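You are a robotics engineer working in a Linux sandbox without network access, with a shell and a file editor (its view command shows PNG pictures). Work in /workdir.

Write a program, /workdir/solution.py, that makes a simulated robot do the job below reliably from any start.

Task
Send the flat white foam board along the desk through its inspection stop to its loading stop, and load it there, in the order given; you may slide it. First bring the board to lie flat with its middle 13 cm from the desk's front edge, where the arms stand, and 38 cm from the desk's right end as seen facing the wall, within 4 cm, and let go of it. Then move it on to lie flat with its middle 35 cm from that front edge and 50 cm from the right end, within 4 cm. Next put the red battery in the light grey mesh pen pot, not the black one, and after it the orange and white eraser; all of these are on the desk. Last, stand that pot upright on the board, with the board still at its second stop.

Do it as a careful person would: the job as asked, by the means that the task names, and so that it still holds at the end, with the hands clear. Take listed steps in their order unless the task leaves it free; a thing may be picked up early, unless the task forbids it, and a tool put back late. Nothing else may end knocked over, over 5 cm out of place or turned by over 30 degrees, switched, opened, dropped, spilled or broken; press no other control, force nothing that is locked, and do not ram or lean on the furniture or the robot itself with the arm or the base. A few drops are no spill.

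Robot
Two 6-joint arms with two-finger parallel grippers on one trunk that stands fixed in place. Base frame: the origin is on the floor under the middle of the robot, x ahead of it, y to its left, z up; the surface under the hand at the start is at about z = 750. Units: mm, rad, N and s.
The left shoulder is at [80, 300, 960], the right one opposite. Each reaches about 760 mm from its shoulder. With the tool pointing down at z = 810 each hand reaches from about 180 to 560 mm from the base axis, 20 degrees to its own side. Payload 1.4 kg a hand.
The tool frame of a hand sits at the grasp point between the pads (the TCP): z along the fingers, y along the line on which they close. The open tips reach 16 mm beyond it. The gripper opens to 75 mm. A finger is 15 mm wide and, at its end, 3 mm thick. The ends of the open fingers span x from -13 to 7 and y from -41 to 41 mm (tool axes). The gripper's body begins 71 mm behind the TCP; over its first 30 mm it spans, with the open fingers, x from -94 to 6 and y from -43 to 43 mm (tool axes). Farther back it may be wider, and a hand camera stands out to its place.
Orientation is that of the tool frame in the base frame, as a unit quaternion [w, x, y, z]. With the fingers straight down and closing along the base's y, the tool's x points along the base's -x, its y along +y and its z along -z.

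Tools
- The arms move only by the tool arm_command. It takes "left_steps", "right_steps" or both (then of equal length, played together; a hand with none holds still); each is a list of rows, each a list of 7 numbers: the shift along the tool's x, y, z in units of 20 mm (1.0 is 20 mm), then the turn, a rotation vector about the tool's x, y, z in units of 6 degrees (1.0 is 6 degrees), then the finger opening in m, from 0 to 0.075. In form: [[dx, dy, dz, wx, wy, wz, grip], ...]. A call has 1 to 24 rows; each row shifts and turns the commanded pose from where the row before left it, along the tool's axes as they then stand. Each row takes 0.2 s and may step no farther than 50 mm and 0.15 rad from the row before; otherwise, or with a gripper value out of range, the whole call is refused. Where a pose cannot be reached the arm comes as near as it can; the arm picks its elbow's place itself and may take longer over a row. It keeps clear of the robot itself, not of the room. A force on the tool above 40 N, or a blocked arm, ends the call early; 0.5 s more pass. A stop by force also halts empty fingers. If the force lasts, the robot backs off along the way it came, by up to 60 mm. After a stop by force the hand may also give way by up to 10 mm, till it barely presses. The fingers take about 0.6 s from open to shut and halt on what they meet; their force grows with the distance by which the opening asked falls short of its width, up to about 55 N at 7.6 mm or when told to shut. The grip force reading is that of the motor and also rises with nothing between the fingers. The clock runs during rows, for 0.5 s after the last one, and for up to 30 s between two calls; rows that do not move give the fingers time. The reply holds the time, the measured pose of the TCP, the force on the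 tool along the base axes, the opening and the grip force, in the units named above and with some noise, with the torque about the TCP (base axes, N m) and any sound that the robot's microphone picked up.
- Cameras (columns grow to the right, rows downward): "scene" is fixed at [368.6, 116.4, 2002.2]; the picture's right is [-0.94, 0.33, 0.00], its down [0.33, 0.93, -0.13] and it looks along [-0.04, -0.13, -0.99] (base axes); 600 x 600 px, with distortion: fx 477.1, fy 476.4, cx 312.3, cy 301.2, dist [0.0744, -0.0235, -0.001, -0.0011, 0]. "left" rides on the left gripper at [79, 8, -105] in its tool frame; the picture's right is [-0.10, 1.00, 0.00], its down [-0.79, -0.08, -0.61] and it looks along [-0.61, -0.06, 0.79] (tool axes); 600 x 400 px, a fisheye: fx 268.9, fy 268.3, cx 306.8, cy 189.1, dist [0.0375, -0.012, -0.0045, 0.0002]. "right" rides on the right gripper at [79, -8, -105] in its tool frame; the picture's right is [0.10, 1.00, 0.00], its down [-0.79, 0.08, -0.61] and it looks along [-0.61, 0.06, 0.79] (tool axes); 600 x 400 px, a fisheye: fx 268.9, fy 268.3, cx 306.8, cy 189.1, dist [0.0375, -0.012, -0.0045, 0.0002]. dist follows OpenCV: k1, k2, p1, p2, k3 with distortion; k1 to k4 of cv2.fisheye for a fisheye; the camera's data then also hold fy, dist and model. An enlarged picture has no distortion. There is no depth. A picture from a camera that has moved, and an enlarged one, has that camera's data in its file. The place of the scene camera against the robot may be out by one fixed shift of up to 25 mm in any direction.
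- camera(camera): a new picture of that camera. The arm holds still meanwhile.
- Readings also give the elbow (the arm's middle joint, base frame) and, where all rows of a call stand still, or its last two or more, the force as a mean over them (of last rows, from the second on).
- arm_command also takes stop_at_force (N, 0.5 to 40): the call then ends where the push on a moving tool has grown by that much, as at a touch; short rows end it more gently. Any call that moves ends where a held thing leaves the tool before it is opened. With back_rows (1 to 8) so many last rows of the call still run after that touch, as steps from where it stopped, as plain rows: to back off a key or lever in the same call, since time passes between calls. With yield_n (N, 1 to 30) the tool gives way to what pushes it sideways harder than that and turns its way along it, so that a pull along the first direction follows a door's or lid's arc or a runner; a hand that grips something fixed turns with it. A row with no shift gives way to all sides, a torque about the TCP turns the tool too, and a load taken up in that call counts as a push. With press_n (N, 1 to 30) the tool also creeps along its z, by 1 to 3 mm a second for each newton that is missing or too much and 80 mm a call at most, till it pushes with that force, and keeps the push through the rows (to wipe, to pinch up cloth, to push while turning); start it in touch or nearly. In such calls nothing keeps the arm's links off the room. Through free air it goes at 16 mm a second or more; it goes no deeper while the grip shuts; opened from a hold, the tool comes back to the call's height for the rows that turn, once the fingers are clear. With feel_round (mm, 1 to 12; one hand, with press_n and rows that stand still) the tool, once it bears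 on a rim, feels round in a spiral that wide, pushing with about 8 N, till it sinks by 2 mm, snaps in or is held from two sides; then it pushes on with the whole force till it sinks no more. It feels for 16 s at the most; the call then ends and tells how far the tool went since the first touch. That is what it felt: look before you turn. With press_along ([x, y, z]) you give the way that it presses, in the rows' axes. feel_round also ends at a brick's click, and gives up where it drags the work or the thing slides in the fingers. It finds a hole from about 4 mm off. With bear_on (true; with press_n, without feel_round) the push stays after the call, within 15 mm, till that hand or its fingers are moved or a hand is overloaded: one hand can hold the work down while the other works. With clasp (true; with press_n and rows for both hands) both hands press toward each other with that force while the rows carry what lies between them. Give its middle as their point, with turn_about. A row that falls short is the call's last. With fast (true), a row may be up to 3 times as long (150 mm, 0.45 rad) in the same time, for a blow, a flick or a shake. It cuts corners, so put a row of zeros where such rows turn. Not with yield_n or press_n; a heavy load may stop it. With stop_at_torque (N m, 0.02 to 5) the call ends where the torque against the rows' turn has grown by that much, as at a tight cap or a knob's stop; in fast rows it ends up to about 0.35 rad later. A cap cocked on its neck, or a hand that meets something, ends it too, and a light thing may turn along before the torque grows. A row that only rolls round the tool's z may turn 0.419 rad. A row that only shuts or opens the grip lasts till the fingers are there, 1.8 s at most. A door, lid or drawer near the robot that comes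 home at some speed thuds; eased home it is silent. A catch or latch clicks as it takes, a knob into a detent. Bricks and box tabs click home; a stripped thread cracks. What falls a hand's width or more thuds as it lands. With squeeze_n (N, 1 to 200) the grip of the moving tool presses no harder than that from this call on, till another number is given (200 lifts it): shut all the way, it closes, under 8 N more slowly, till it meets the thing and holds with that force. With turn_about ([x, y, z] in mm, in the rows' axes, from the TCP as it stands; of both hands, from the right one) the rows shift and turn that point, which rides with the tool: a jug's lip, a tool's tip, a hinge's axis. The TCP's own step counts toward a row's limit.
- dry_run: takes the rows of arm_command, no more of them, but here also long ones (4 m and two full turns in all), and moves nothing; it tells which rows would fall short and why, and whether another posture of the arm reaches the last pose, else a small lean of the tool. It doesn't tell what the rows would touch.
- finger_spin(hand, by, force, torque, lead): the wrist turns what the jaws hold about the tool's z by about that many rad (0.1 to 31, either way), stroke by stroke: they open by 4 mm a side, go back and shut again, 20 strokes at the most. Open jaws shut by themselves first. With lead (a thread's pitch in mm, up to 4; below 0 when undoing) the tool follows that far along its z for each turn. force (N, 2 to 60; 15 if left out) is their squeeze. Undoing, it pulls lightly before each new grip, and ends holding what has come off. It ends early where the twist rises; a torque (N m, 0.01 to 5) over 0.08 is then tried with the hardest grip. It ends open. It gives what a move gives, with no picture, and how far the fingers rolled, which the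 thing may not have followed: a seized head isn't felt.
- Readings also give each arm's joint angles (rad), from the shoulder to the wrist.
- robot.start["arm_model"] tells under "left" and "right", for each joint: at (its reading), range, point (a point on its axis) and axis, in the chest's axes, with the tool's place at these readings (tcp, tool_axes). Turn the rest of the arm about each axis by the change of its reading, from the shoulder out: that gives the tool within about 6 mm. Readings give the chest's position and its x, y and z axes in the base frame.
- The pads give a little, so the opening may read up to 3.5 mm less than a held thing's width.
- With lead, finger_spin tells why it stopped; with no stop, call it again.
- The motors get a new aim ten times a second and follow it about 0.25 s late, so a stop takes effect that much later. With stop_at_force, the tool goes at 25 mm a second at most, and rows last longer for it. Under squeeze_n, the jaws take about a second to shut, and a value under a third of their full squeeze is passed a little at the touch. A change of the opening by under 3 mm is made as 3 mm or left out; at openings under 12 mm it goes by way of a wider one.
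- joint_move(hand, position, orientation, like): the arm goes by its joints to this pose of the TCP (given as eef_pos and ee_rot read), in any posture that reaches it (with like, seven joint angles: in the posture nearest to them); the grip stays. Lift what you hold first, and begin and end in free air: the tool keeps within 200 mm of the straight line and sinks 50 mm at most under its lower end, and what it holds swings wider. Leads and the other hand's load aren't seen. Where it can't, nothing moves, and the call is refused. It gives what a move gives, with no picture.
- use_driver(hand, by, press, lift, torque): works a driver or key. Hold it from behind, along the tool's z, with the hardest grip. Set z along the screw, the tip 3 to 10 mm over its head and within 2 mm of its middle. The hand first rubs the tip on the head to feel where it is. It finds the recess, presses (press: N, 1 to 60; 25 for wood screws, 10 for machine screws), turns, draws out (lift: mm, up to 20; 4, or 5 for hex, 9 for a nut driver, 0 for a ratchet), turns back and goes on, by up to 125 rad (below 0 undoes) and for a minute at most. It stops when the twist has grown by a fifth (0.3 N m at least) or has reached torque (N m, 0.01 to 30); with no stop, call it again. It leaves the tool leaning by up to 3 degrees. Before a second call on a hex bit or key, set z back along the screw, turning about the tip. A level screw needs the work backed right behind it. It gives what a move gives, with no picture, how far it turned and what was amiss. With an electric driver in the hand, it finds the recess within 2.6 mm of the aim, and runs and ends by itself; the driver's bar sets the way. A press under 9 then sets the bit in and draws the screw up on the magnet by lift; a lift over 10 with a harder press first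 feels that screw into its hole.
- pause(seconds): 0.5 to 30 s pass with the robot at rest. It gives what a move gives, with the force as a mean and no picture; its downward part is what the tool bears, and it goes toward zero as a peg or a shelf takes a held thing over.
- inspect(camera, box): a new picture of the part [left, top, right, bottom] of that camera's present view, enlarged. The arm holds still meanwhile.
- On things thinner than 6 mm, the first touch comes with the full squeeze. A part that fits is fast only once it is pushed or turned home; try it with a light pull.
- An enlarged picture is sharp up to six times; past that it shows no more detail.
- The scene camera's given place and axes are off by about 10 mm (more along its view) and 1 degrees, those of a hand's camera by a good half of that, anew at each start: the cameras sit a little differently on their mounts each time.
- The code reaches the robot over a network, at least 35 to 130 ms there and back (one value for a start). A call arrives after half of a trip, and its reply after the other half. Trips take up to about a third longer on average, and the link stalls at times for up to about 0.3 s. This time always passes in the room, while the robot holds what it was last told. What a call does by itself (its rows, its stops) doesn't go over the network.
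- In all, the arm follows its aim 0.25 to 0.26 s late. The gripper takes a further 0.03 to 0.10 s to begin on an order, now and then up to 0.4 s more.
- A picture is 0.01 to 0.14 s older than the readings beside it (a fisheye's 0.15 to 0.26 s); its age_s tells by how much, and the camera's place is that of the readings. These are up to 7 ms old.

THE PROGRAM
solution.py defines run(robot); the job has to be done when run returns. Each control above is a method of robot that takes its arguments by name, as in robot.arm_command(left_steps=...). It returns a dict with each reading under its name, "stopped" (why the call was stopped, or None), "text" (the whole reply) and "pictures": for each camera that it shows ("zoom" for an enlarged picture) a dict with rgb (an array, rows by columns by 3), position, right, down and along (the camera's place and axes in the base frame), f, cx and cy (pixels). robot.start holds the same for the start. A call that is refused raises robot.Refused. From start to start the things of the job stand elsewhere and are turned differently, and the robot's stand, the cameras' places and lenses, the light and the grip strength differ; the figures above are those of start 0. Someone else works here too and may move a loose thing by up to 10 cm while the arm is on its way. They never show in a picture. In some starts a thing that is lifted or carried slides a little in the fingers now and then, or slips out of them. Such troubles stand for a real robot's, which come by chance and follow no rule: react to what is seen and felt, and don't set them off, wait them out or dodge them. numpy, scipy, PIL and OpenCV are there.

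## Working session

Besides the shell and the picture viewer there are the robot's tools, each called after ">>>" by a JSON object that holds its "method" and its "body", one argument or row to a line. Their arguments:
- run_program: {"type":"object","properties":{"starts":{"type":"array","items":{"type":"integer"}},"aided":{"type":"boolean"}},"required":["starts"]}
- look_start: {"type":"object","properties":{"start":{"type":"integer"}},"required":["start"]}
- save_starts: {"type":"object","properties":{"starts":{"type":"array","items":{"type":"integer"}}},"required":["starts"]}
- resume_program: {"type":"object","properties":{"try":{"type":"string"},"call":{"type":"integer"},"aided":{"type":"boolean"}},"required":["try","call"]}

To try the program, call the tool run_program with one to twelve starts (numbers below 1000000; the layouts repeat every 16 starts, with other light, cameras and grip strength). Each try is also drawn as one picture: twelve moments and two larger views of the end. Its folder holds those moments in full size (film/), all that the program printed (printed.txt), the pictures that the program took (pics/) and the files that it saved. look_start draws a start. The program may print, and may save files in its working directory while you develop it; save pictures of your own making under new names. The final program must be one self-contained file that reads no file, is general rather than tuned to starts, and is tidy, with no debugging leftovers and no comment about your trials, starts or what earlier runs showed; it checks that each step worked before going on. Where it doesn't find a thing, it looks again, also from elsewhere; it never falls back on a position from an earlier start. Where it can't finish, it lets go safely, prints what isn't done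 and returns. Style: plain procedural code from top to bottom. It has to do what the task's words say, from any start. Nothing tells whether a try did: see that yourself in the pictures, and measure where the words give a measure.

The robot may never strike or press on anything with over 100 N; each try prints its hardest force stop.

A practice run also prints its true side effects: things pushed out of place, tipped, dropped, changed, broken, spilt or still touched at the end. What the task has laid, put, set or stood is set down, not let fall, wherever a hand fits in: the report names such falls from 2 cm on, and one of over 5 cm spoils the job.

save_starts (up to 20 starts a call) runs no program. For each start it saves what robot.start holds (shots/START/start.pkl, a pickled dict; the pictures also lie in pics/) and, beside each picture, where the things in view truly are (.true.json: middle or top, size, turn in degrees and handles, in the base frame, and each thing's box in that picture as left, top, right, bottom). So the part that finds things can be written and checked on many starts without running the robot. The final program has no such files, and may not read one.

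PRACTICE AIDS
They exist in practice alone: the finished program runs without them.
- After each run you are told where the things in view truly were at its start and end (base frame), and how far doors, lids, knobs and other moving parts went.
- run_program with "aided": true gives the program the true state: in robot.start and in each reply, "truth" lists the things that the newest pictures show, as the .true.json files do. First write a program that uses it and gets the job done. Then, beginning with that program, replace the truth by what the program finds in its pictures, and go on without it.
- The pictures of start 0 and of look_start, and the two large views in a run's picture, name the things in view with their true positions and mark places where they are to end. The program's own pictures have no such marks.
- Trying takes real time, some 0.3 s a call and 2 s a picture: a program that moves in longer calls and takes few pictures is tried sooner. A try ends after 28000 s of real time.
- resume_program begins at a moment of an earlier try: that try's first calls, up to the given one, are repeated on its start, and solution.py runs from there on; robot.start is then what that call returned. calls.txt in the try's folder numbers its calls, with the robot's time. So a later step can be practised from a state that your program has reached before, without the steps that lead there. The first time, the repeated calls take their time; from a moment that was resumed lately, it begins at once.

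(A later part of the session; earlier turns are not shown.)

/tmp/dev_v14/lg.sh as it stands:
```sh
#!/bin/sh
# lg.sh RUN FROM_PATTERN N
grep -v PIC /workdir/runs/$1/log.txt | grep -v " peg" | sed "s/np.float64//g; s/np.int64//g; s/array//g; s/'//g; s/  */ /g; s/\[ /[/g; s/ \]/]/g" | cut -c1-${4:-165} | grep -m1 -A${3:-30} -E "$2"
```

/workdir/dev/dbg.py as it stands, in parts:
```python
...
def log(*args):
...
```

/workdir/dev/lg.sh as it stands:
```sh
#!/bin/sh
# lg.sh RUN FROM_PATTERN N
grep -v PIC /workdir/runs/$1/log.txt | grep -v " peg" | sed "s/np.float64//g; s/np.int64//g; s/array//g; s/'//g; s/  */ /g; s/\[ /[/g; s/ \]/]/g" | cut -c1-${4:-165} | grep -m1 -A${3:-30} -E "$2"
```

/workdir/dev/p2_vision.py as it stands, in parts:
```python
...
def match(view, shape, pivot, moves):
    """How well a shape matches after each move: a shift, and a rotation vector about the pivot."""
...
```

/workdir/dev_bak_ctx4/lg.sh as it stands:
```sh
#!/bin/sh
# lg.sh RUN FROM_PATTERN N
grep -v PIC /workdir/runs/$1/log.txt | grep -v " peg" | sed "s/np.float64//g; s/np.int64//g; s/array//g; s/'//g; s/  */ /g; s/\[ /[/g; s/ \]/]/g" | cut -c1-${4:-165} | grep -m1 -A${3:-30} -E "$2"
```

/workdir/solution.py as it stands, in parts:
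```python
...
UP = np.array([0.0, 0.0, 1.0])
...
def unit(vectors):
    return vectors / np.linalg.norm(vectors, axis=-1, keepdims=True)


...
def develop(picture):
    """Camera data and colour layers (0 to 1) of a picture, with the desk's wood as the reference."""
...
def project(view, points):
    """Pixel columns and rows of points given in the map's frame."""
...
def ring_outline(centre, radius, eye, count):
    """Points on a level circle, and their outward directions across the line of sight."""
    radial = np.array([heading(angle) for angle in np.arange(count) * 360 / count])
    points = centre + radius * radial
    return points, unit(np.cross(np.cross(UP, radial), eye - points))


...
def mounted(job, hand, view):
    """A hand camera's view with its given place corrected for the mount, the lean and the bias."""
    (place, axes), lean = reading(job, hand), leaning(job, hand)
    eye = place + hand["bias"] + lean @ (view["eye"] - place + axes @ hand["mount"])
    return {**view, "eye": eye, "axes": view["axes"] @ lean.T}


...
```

View /tmp/m.png

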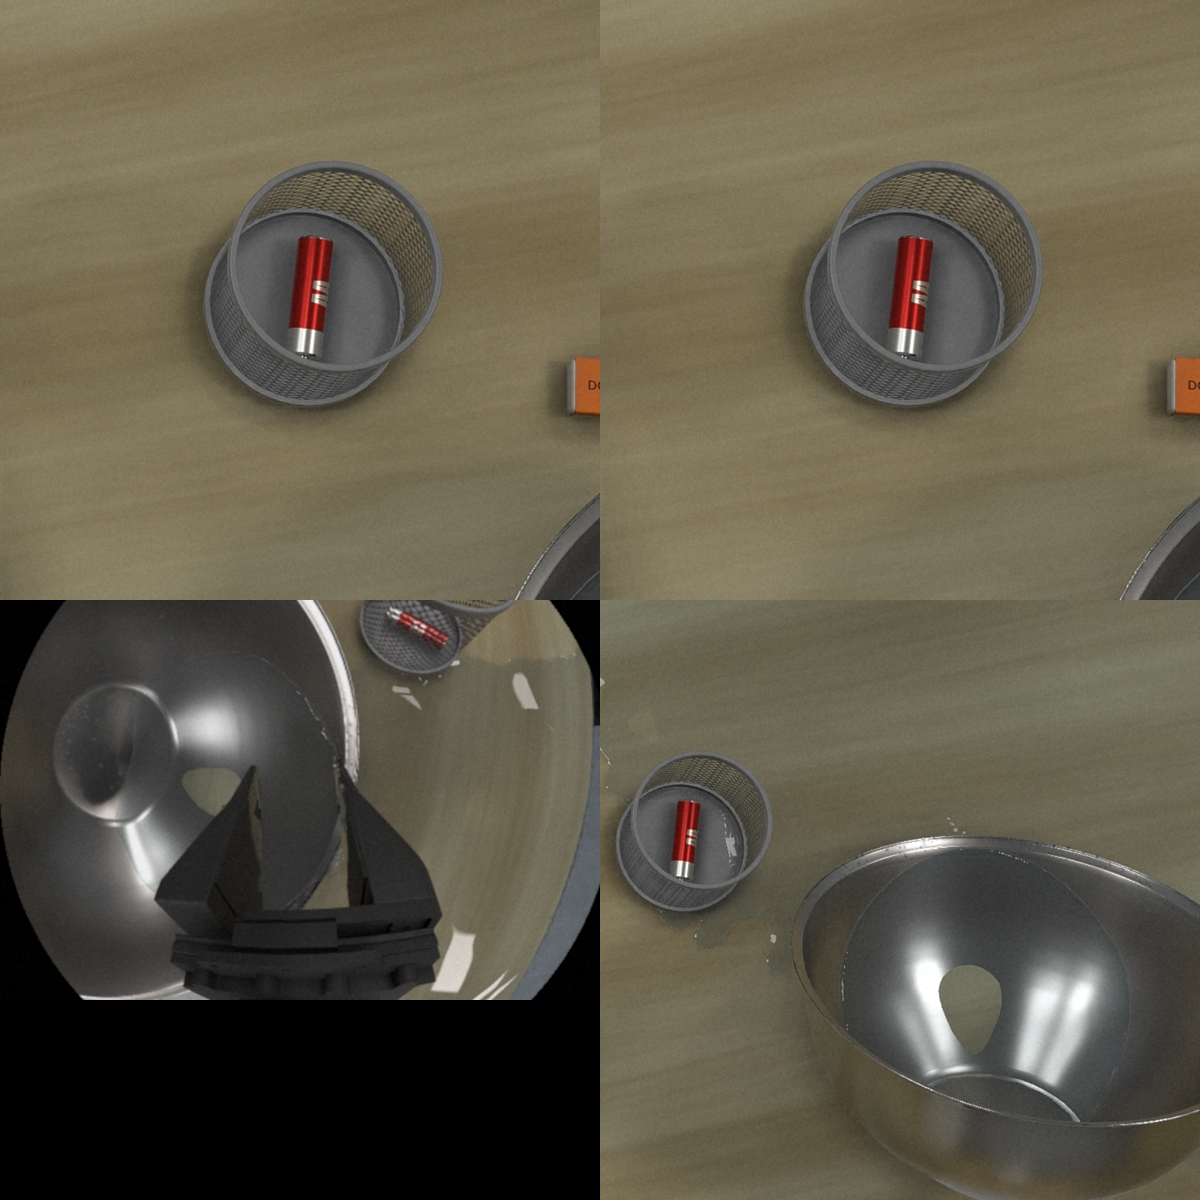

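```bash
cd /workdir/dev; cat pics.py; cat lay.py | head -30; grep PIC ../runs/021_start100/log.txt | grep -v scene | head -30; cat t7.py | head -60
```

```text
import sys,pickle,cv2,numpy as np
cols,w=int(sys.argv[1]),int(sys.argv[2]); ims=[]
for a in sys.argv[3:]:
    run,ns=a.split(':')
    for n in ns.split(','):
        im=pickle.load(open(f'../runs/{run}/v{int(n):03d}.pkl','rb'))['pic']['rgb'][...,::-1].copy()
        im=cv2.resize(im,(w,im.shape[0]*w//im.shape[1]),interpolation=cv2.INTER_AREA); cv2.putText(im,f'{run}:{n}',(3,14),0,.45,(0,255,255),1); ims.append(im)
rows=[]
for i in range(0,len(ims),cols):
    r=ims[i:i+cols]; H=max(x.shape[0] for x in r); r=np.hstack([np.pad(x,((0,H-x.shape[0]),(0,0),(0,0))) for x in r]); rows.append(np.pad(r,((0,0),(0,cols*w-r.shape[1]),(0,0))))
cv2.imwrite('/tmp/m.png',np.vstack(rows))
# picture and its layers
import sys,pickle
exec(open('../solution.py').read())
rows=[]
for a in sys.argv[2:]:
    run,n=a.split(':'); pic=pickle.load(open(f'../runs/{run}/v{int(n):03d}.pkl','rb'))['pic']; v=develop(pic)
    ims=[pic['rgb'][...,::-1]]+[cv2.cvtColor((v['layers'][k]*255).astype(np.uint8),cv2.COLOR_GRAY2BGR) for k in sys.argv[1].split(',')]
    w=1260//len(ims); rows.append(np.hstack([cv2.resize(i,(w,w*i.shape[0]//i.shape[1]),interpolation=cv2.INTER_AREA) for i in ims]))
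cv2.imwrite('/tmp/m.png',np.vstack(rows))
  14.4 PIC 6 {'camera': 'left'}
  26.1 PIC 9 {'camera': 'right'}
  36.3 PIC 13 {'camera': 'right'}
  39.0 PIC 16 {'camera': 'right'}
  67.2 PIC 29 {'camera': 'right'}
  70.0 PIC 32 {'camera': 'right'}
  71.9 PIC 35 {'camera': 'right'}
 108.7 PIC 51 {'camera': 'left'}
 110.6 PIC 53 {'camera': 'left'}
 124.3 PIC 59 {'camera': 'left'}
 127.5 PIC 62 {'camera': 'left'}
 131.4 PIC 64 {'camera': 'left'}
 136.1 PIC 68 {'camera': 'left'}
 153.1 PIC 78 {'camera': 'left'}
 155.3 PIC 80 {'camera': 'left'}
 171.5 PIC 87 {'camera': 'left'}
 174.4 PIC 90 {'camera': 'left'}
 178.4 PIC 92 {'camera': 'left'}
 183.5 PIC 96 {'camera': 'left'}
 198.6 PIC 104 {'camera': 'right'}
 201.2 PIC 106 {'camera': 'right'}
exec(open('t3.py').read().split("if __name__")[0])
rng=np.random.default_rng(0); bad={}; tot={}
def free(job,n,at):
    r={'pot':39,'battery':25,'eraser':31,'board':110}[n]
    rel=at-job['desk']['at']
    if rel[0]<(r if n!='board' else 75) or rel[1]<r: return False
    return all(gap_to(k,t,np.array([[at[0],at[1],0]]))[0]>(r+5 if k!='bowl' else r-10) for k,t in job['map'].items() if k!=n)
for s in range(16):
  for n in sys.argv[1].split(','):
    for k in range(int(sys.argv[2])):
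        job=make(s); g=on_desk(job,STOPS['loading stop'])
        if n!='board': job['map']['board']['at']=g
        if n=='eraser': del job['map']['battery']
        t=job['map'][n]
        for _ in range(100):
            at=t['at']+rng.uniform(50,100)*heading(rng.uniform(0,360))
            if free(job,n,at): break
        t['at']=at; t['yaw']+=rng.uniform(-25,25); why=None
        if n=='board': why=None if plan_drag(job,on_desk(job,STOPS['inspection stop'])) else 'drag'
        else:
            for m in ([n] if n!='pot' else ITEMS):
                p=plan_grasp(job,m)
                if not p: why='grasp '+m; break
                it=job['map'].pop(m); ax=tool_axes(p['pose'])
                if not plan_drop(job,p['hand'],(it['at']+UP*6-p['pose'][:3])@ax*[1,0,1],unit(heading(it['yaw'])@ax*[1,0,1])): why='drop'; break
            if n=='pot' and not why and not plan_carry(job,g+UP*28):
                r=on_desk(job,RELAY); why=None if plan_carry(job,r) else 'carry'
                if not why:
                    job['map']['pot']['at']=r; why=None if plan_carry(job,g+UP*28) else 'carry2'; tot['relay']=tot.get('relay',0)+1
        tot[n]=tot.get(n,0)+1
        if why:
            M=make(s)['map']; bad[n]=bad.get(n,0)+1; q=M[why.split()[1]] if n=='pot' and ' ' in why else t
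            print(s,n,why,at[:2],'bowl',round(apart(q['at'],M['bowl']['at'])),'pot',round(apart(q['at'],at if n=='pot' else M['pot']['at'])),'base',round(min(apart(q['at'],h['base']) for h in job['hands'])),flush=True)
print(bad,tot)
```

```bash
cd /workdir/dev; cat t3.py; cat > t8.py <<'E'
import sys,pickle
exec(open('../solution.py').read())
out=[]
for run,n in [('021_start100',51),('021_start100',53),('021_start100',6),('021_start100',104)]:
    d=pickle.load(open(f'../runs/{run}/v{n:03d}.pkl','rb')); job=d['job']; hand=[h for h in job['hands'] if h['name']==d['kw']['camera']][0]
    v=mounted(job,hand,develop(d['pic'])); im=cv2.resize(d['pic']['rgb'][...,::-1],None,fx=2,fy=2,interpolation=cv2.INTER_CUBIC)
    b=job['map']['bowl']['at']
    for z,r in ((125,130),(100,124),(75,117),(50,105),(25,85),(0,50)):
        P=ring_outline(b+UP*z,r,v['eye'],90)[0]; ok=((P-v['eye'])@v['axes'][2]>0)
        c,rw=project(v,P)
        for x,y,o in zip(c,rw,ok):
            if o and abs(x)<2000 and abs(y)<2000: cv2.circle(im,(int(2*x+.5),int(2*y+.5)),1,(0,255,0),-1)
    out.append(im)
cv2.imwrite('/tmp/m.png',cv2.resize(np.vstack([np.hstack(out[:2]),np.hstack(out[2:])]),None,fx=.6,fy=.6,interpolation=cv2.INTER_AREA))
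E
OMP_NUM_THREADS=1 python t8.py
```

```text
import sys, json, time
exec(open('../solution.py').read())
np.set_printoptions(precision=0, suppress=True)
def truth(s):
    T = {}
    for c in ('scene', 'left', 'right'):
        for t in json.load(open(f'../shots/{s}/pics/000_{c}.true.json'))['things']:
            if 'centre' in t or 'desk' in t['name']: T[t['name']] = t
    return T
def make(s):
    T={}
    for k in range(s%16,80,16): T={**truth(k),**T}
    hands=[{"name":n,"base":np.array([60.,y,960]),"bias":np.zeros(3),"lean":np.zeros(3)} for n,y in (('left',300),('right',-300))]
    m={n:{'at':np.r_[T[t]['centre'][:2],750.],'yaw':T[t]['yaw']} for n,t in TRUE_NAMES.items()}
    for n in ITEMS: m[n]['size']=ITEMS[n]['size']
    return {'hands':hands,'map':m,'margin':0,'desk':{'at':np.array(T['desk front strip']['top'])-[135,600,0],'yaw':0.}}
def sh(p): return 'NONE' if p is None else f"{p['hand']['name'][0]}{p['pose'][3:]}c{p['cost']:.0f}" + (f"o{p['opening']:.0f}r{p['room']:.0f}s{p['reach']:.0f}" if 'room' in p else '')+(f">{p['put'][3:]}" if 'put' in p else '')
if __name__=='__main__':
  for s in range(16):
    job=make(s); out=[]; t0=time.time()
    for st in STOPS:
        g=on_desk(job,STOPS[st]); out.append(sh(plan_drag(job,g))); job['map']['board']['at']=g
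    for n in ITEMS:
        p=plan_grasp(job,n); out.append(sh(p))
        if p:
            it=job['map'][n]; ax=tool_axes(p['pose']); q=plan_drop(job,p['hand'],(it['at']+UP*6-p['pose'][:3])@ax*[1,0,1],unit(heading(it['yaw'])@ax*[1,0,1])); out.append(sh(q))
        del job['map'][n]
    p=plan_carry(job,g+UP*28); out.append(sh(p)+(f" short{apart(p['place'],g):.0f}" if p else ''))
    print(s,' '.join(out).replace('.','').replace('  ',' '),'%.1f'%(time.time()-t0))
```

View /tmp/m.png

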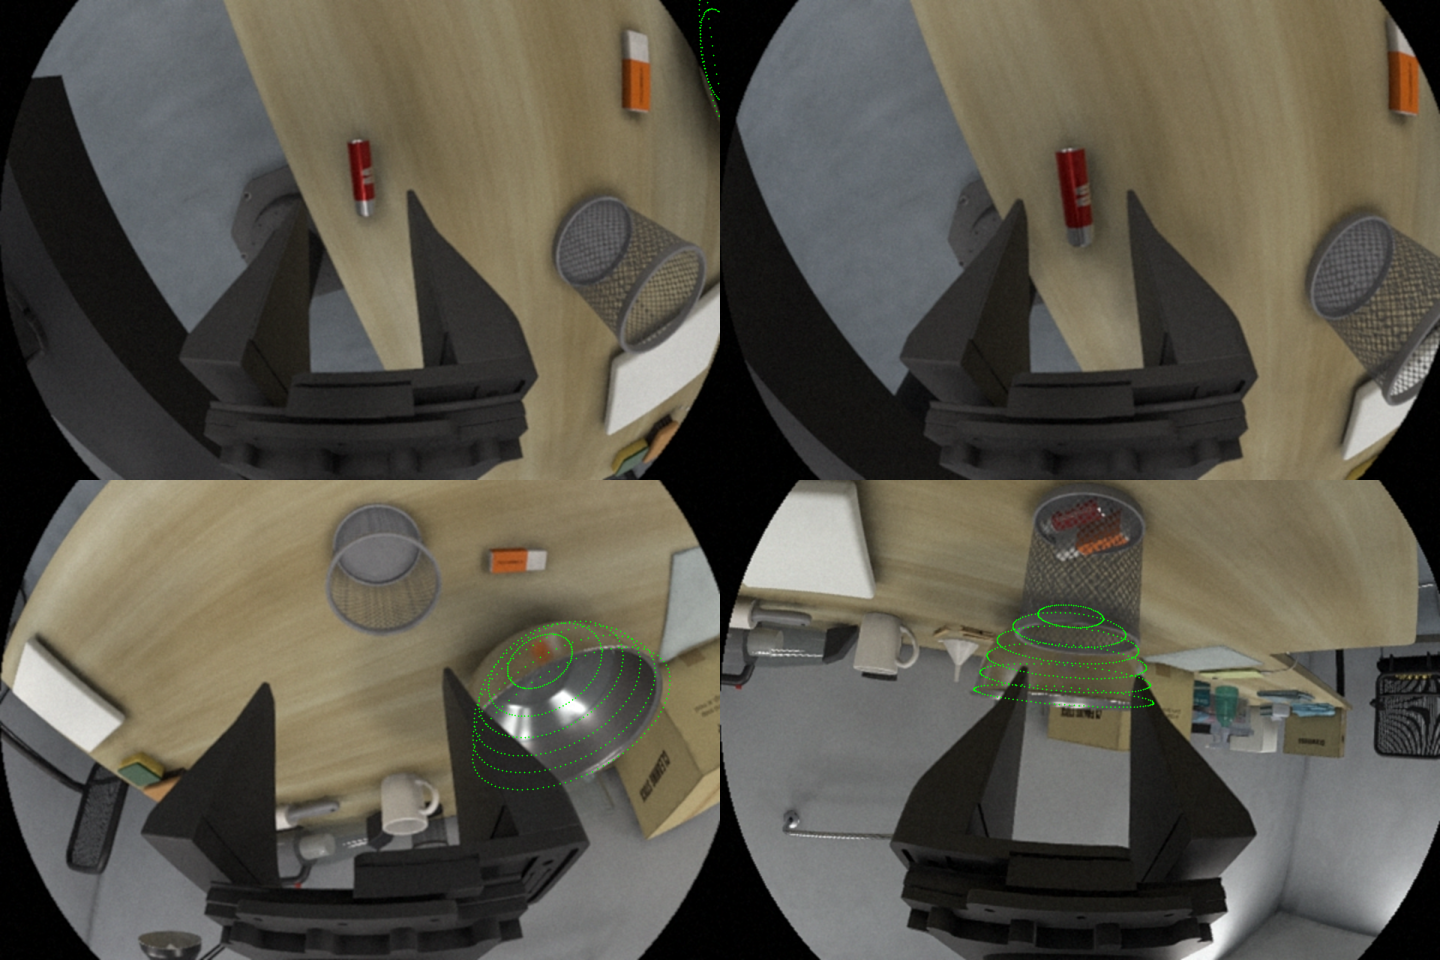

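```bash
cd /workdir/dev; cat > t8.py <<'E'
import sys,pickle,glob
exec(open('../solution.py').read())
c=[]
for f in glob.glob('../runs/01[89]*/v*.pkl')+glob.glob('../runs/021*/v*.pkl'):
    d=pickle.load(open(f,'rb'))
    if d['kw']['camera']=='scene' or 'bowl' not in d['job']['map']: continue
    job=d['job']; hand=[h for h in job['hands'] if h['name']==d['kw']['camera']][0]
    p=d['pic']; v=mounted(job,hand,{**{k:p[k] for k in ('f','cx','cy','fy','dist','model')},'eye':np.array(p['position']),'axes':np.array([p['right'],p['down'],p['along']])})
    b=job['map']['bowl']['at']+UP*60; s=b-v['eye']
    x,y=project(v,b)
    if s@v['axes'][2]>0 and 90<x<510 and 40<y<260 and abs(x-300)>110: c.append((np.degrees(np.arctan2(-s[2],np.hypot(*s[:2])))+np.linalg.norm(s)/25,f,v,b-UP*60,p['rgb']))
c.sort(key=lambda t:t[0]); out=[]
for _,f,v,b,rgb in c[:6]:
    x,y=map(int,project(v,b+UP*60)); K=4
    im=cv2.resize(rgb[...,::-1],None,fx=K,fy=K,interpolation=cv2.INTER_CUBIC)
    side=unit(np.cross(UP,b-v['eye']))
    for z,r in ((125,130),(100,124),(75,117),(50,105),(25,85),(0,50)):
        for sg in (-1,1):
            D=np.hypot(*(b-v['eye'])[:2]); to=unit((v['eye']-b)*[1,1,0]); P=b+UP*z+r*(to*r/D+sg*side*np.sqrt(1-(r/D)**2))
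            px,py=project(v,P); cv2.circle(im,(int(K*px+K/2),int(K*py+K/2)),3,(0,255,0),-1)
    im=np.pad(im,((400,400),(400,400),(0,0)))[K*y+400-220:K*y+400+220,K*x+400-330:K*x+400+330]; out.append(im); print(f)
cv2.imwrite('/tmp/m.png',np.vstack([np.hstack(out[i:i+2]) for i in (0,2,4)]))
E
OMP_NUM_THREADS=1 python t8.py
```

```text
../runs/019_start88/v073.pkl
../runs/019_start88/v099.pkl
../runs/019_start92/v094.pkl
../runs/019_start89/v083.pkl
../runs/019_start90/v073.pkl
../runs/019_start90/v106.pkl
```

View /tmp/m.png

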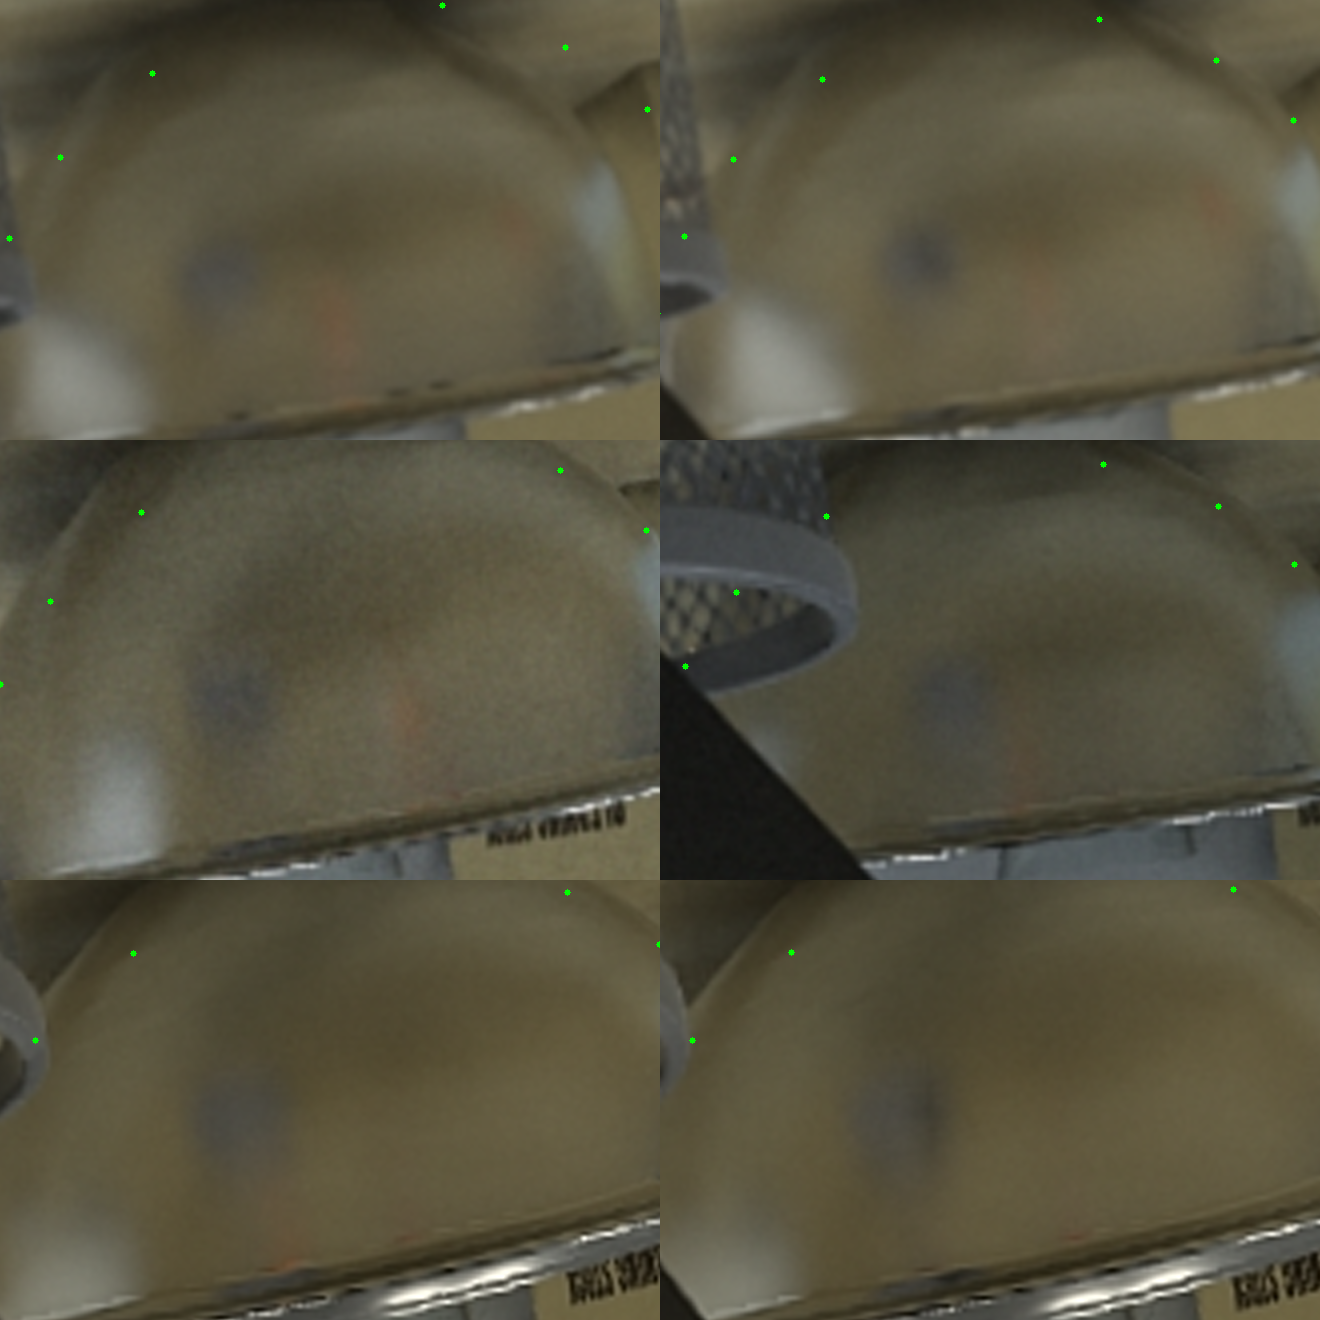

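```bash
cd /workdir/dev; grep -n "TRUE.*water bowl" ../runs/01[5-9]*/log.txt | cut -c1-150 | head -20; sh lg.sh 019_start88 "plan battery" 40 200
```

```text
../runs/019_start88/log.txt:136: 129.2    TRUE 64 water bowl [710.0, 290.0, 812.0] -> [730.0, 284.0, 812.0] tilt 0
 102.1 plan battery {hand: left, opening: (44.5), pose: ([516.9, 513.6, 766.6, 100.2, -5. , 0.]), room: (41.3), reach: (22.4), cost: (9.7)}
 110.4 mv 50 l 22 [515.7 513.2 925.9 100.3 20.6 -0.6] F [-9.8 -1.5 -2.6] o 44.00 
 111.2 mv 51 l 1 [516.5 514. 921.1 100. 21. -0.3] F [-7.3 -1. -0.8] o 44.00 
 112.6 mv 52 l 4 [518.1 513.1 843.6 100.4 -4. -0.] F [0.8 0.1 2.1] o 44.00 
 112.6 find battery [520. 508.1 750.] 102.04 score 0.78 0.00 err [12.9 23.] true [523.0, 445.0, 757.0] y-78.0 t0
 112.6 same [520. 508. 750.] score 0.79
 112.6 confirm battery offset [3.3 -6.2 -1.2] off 7.46
 114.8 mv 54 l 3 [517.6 516.7 795.8 100.3 -4.8 -0.1] F [1.9 1. 0.6] o 44.00 
 114.8 find battery [516.7 513. 750.] 102.00 score 0.77 0.00 err [9.6 28.] true [523.0, 445.0, 757.0] y-78.0 t0
 114.8 same [516.6 513.4 750.] score 0.78
 114.8 confirm battery offset [-0.1 -1.2 -0.3] off 1.38
 116.6 mv 56 l 1 [515. 514. 790. 100.4 -5.3 0.4] F [4.9 3.7 0.3] o 44.00 
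 117.4 mv 57 l 1 [514.8 510.5 790. 100. -5.4 0.8] F [-4.1 -0.9 -0.4] o 44.00 
 118.2 mv 58 l 1 [516.5 511.2 790.4 100.1 -5.2 0.3] F [7. 3.6 -1.7] o 44.00 
 121.0 mv 59 l 11 [521.5 514.6 775.7 100.2 -4.8 -1.3] F [-5.6 -2.2 4.4] o 44.00 [press_n] 
 123.8 mv 60 l 11 [521.4 514.7 775.4 100.2 -4.8 -1.3] F [0.6 0.1 5.9] o 44.00 [press_n] 
 123.8 TRUE 61 aa battery [523.0, 445.0, 757.0] -> [520.0, 444.0, 757.0] tilt 1
 124.8 mv 61 l 1 [512.5 512.4 774.5 100.1 -5.6 0.8] F [-0.6 0.8 6.6] o 13.20 
 124.8 item touch 8.78 width 13.20 xy [-4.4 -1.3]
 124.8 TRUE 62 aa battery [520.0, 444.0, 757.0] -> [520.0, 444.0, 766.0] tilt 1
 126.4 mv 62 l 5 [512.6 512.1 784.8 100.1 -5.6 0.6] F [0.9 1.2 -1.8] o 13.20 
 126.4 plan pot {hand: left, opening: (0), pose: ([506.8, 201.8, 835. , -12.4, 40. , 0.]), cost: (9.0)}
 126.4 TRUE 63 aa battery [520.0, 444.0, 766.0] -> [520.0, 454.0, 903.0] tilt 53
 129.2 mv 63 l 35 [516.3 505. 919.8 101.8 47.7 -1.3] F [-7.3 0.3 -1.] o 13.20 
 129.2 TRUE 64 aa battery [520.0, 454.0, 903.0] -> [583.0, 351.0, 849.0] tilt 74
 129.2 TRUE 64 water bowl [710.0, 290.0, 812.0] -> [730.0, 284.0, 812.0] tilt 0
 132.1 mv 64 l 35 [580.5 394. 857.2 -3.4 48.7 56.8] F [1.2 -0.1 6.5] o 13.20 
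 132.1 TRUE 65 aa battery [583.0, 351.0, 849.0] -> [444.0, 161.0, 892.0] tilt 43
 134.5 mv 65 l 9 [436. 213.4 907.3 -12. 36.7 -7.] F [4. -0.6 -0.8] o 13.20 
 134.5 TRUE 66 aa battery [444.0, 161.0, 892.0] -> [446.0, 164.0, 901.0] tilt 45
 135.3 mv 66 l 1 [438. 216. 915.9 -12.8 38.7 -0.1] F [4.3 0.8 -3.3] o 13.20 
 135.3 TRUE 67 aa battery [446.0, 164.0, 901.0] -> [451.0, 163.0, 907.0] tilt 46
 136.3 mv 67 l 1 [442.9 215. 921.7 -12.4 39.8 -0.2] F [-2.7 2.7 -1.9] o 13.20 
 136.3 find pot [509.7 201.1 750.] 0.00 score 0.82 5.84 err [4.1 13.2] true [517.0, 148.0, 799.0] y-167.0 t0
 136.3 same [509.6 201.1 750.] score 0.82
 136.3 confirm pot offset [-4.8 1. 5.9] off 4.88
 136.3 TRUE 69 aa battery [451.0, 163.0, 907.0] -> [514.0, 146.0, 901.0] tilt 48
 138.8 mv 69 l 4 [511.3 199.7 910.1 -12.2 41.9 0.1] F [1.5 -0.5 2.7] o 13.20 
 138.8 TRUE 70 aa battery [514.0, 146.0, 901.0] -> [509.0, 148.0, 885.0] tilt 46
 139.6 mv 70 l 1 [506. 201.5 893.7 -12.5 40.1 0.3] F [1.2 -1.1 1.6] o 13.20 
 139.6 find pot [514.8 200.8 750.] 0.00 score 0.70 0.05 err [9.2 12.9] true [517.0, 148.0, 799.0] y-167.0 t0
```

```bash
cd /workdir; cat > solution.py <<'E'
def run(robot):
    print({k: v for k, v in robot.start.items() if k not in ("pictures", "truth", "arm_model")})
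E
cat runs/019_start88/calls.txt | sed -n 60,66p; cd dev; python - <<'E'
import glob,re
# calls whose duration is much shorter than their rows
for f in sorted(glob.glob('../runs/01[2-9]*/log.txt')+glob.glob('../runs/02*/log.txt')):
    last=0; prev=None
    for l in open(f):
        m=re.match(r'\s*([\d.]+)\s+mv (\d+) (\w) (\d+) ',l)
        if not m: continue
        t,n,h,rows=float(m[1]),int(m[2]),m[3],int(m[4])
        second= prev and prev[0]==n-1 and prev[1]==rows and rows>24 and not prev[2]
        r=rows-24 if second else min(rows,24)
        if t-last<0.2*r+0.2 and 'stopped' not in l: print(f.split('/')[2],n,rows,round(t-last,1),re.sub(' +',' ',l)[20:110].strip())
        last=t; prev=(n,rows,second)
E
```

```text
60 123.8 s arm_command
61 124.8 s arm_command
62 126.4 s arm_command
63 129.2 s arm_command
64 132.1 s arm_command
65 134.5 s arm_command
66 135.3 s arm_command
013_start1 44 5 0.8 4.5 -431. 806.6 1.4 31.4 -0.7] F [-0.6 3.6 7. ] o 0.00 ['press_n']
013_start1 54 5 1.0 6.8 -376.9 805.7 1. 37.6 -0.5] F [-0.6 2.5 6.1] o 0.00 ['press_n']
015_start14 95 31 2.3 10.6 70.3 921.8 -41.7 10.4 2.5] F [-2.8 -2.8 -3.5] o 21.10
015_start14 100 28 5.0 427.4 64.1 921.3 -33.7 40.8 2.9] F [-3.4 -7. -2.6] o 21.10
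015_start14 132 32 2.4 406.6 73.6 928.2 -40.9 16.3 3.6] F [1.9 0.9 0.4] o 21.10
019_start88 63 35 2.8 16.3 505. 919.8 101.8 47.7 -1.3] F [-7.3 0.3 -1. ] o 13.20
```

>>> {"method": "resume_program", "body": {
  "try": "019_start88",
  "call": 63
}}

```text
start 88: the program ran to its end; ended at 129 s after 0 calls; force stops 0; side effects: battery is still touched; picture: runs/022_start88/film.png
truly, at the start (base frame, mm): foam lid middle [417.0, -363.0, 764.0], turned -164.0 degrees; desk front strip top [415.0, 25.0, 750.0], turned -90.0 degrees; wide desk top top [720.0, -20.0, 750.0], turned -90.0 degrees; aa battery middle [523.0, 445.0, 757.0], turned -78.0 degrees; pen pot top [517.0, 148.0, 754.0], turned -167.0 degrees; eraser middle [395.0, 231.0, 756.0], turned 169.0 degrees; pen pot middle [517.0, 148.0, 799.0], turned -167.0 degrees; sponge middle [650.0, -430.0, 766.0]; water bowl middle [710.0, 290.0, 812.0], turned -90.0 degrees; upholstery brush middle [717.0, -405.0, 770.0], turned -90.0 degrees; paper scrap middle [751.0, -410.0, 753.0], turned 110.0 degrees; paper scrap middle [775.0, -350.0, 753.0], turned -90.0 degrees; paper scrap middle [775.0, -440.0, 753.0], turned 10.0 degrees; paper scrap middle [810.0, -385.0, 754.0], turned -40.0 degrees; white dry wipe middle [690.0, 614.0, 752.0], its own corners [[585.0, 689.0, 751.0], [587.0, 689.0, 752.0], [786.0, 699.0, 751.0], [782.0, 700.0, 751.0]], 52% lying open
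truly, at the end (base frame, mm): foam lid middle [628.0, -80.0, 764.0], turned -164.0 degrees; desk front strip top [415.0, 25.0, 750.0], turned -90.0 degrees; wide desk top top [720.0, -20.0, 750.0], turned -90.0 degrees; aa battery middle [520.0, 454.0, 903.0], turned -78.0 degrees; pen pot top [517.0, 148.0, 754.0], turned -167.0 degrees; eraser middle [395.0, 231.0, 756.0], turned 169.0 degrees; pen pot middle [517.0, 148.0, 799.0], turned -167.0 degrees; water bowl middle [710.0, 290.0, 812.0], turned -90.0 degrees; white dry wipe middle [690.0, 614.0, 752.0], its own corners [[585.0, 689.0, 751.0], [587.0, 689.0, 752.0], [786.0, 699.0, 751.0], [782.0, 700.0, 751.0]], 52% lying open; phone cable plug middle [613.0, 755.0, 755.0], turned -93.0 degrees; phone middle [699.0, 750.0, 755.0], turned -93.0 degrees; phone cable middle [552.0, 778.0, 630.0]
truly, parts that move: peg leg turns from 0 (shut) to 11 (open) degrees: -0 at the start, -0 to -0 on the way, -0 at the end; peg leg turns from 0 (shut) to 11 (open) degrees: -0 at the start, -0 to -0 on the way, -0 at the end; peg leg turns from 0 (shut) to 11 (open) degrees: -0 at the start, -0 to -0 on the way, -0 at the end
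{'stopped': None, 'text': "t: 129.2\nleft_eef_pos: [522.7, 452.1, 914.2]\nleft_ee_rot: [-0.258, 0.719, -0.565, -0.311]\nleft_wrist_force: [-8.1, -0.5, -2.3]\nleft_torque: [-0.13, -0.09, 0.0]\nleft_opening: 13.2\nleft_finger_force: 55.4\nleft_joint angles: [-0.126, 0.991, 0.0, 0.71, 1.532, 2.398, 1.723]\nleft_elbow: [299.0, 330.2, 1105.1]\nleft hand out of reach, approached as far as the arm can: row 11 (row 11: joint 4 at its end (1 is at the shoulder); short by 9.0 mm and 0.122 rad)\nright_eef_pos: [115.0, -625.3, 970.1]\nright_ee_rot: [0.09, 0.644, 0.755, -0.088]\nright_wrist_force: [0.9, -3.1, 0.4]\nright_torque: [-0.03, -0.01, 0.03]\nright_opening: 0.0\nright_finger_force: 40.2\nright_joint angles: [-1.395, 0.157, 0.0, 1.682, 1.052, 1.592, 0.016]\nright_elbow: [71.0, -360.1, 1221.0]\nleft joints allow a turn about the tool's z of: [0.0, -0.175]\nchest position: [-0.2, -0.1, 959.9]\nchest axes: [[1.0, 0.0, 0.0], [0.0, 1.0, 0.0], [0.0, 0.0, 1.0]]", 't': 129.2, 'left_eef_pos': [522.7, 452.1, 914.2], 'left_ee_rot': [-0.258, 0.719, -0.565, -0.311], 'left_wrist_force': [-8.1, -0.5, -2.3], 'left_torque': [-0.13, -0.09, 0.0], 'left_opening': 13.2, 'left_finger_force': 55.4, 'left_joint angles': [-0.126, 0.991, 0.0, 0.71, 1.532, 2.398, 1.723], 'left_elbow': [299.0, 330.2, 1105.1], 'left hand out of reach, approached as far as the arm can': 'row 11 (row 11: joint 4 at its end (1 is at the shoulder); short by 9.0 mm and 0.122 rad)', 'right_eef_pos': [115.0, -625.3, 970.1], 'right_ee_rot': [0.09, 0.644, 0.755, -0.088], 'right_wrist_force': [0.9, -3.1, 0.4], 'right_torque': [-0.03, -0.01, 0.03], 'right_opening': 0.0, 'right_finger_force': 40.2, 'right_joint angles': [-1.395, 0.157, 0.0, 1.682, 1.052, 1.592, 0.016], 'right_elbow': [71.0, -360.1, 1221.0], "left joints allow a turn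 about the tool's z of": [0.0, -0.175], 'chest position': [-0.2, -0.1, 959.9], 'chest axes': [[1.0, 0.0, 0.0], [0.0, 1.0, 0.0], [0.0, 0.0, 1.0]]}
```

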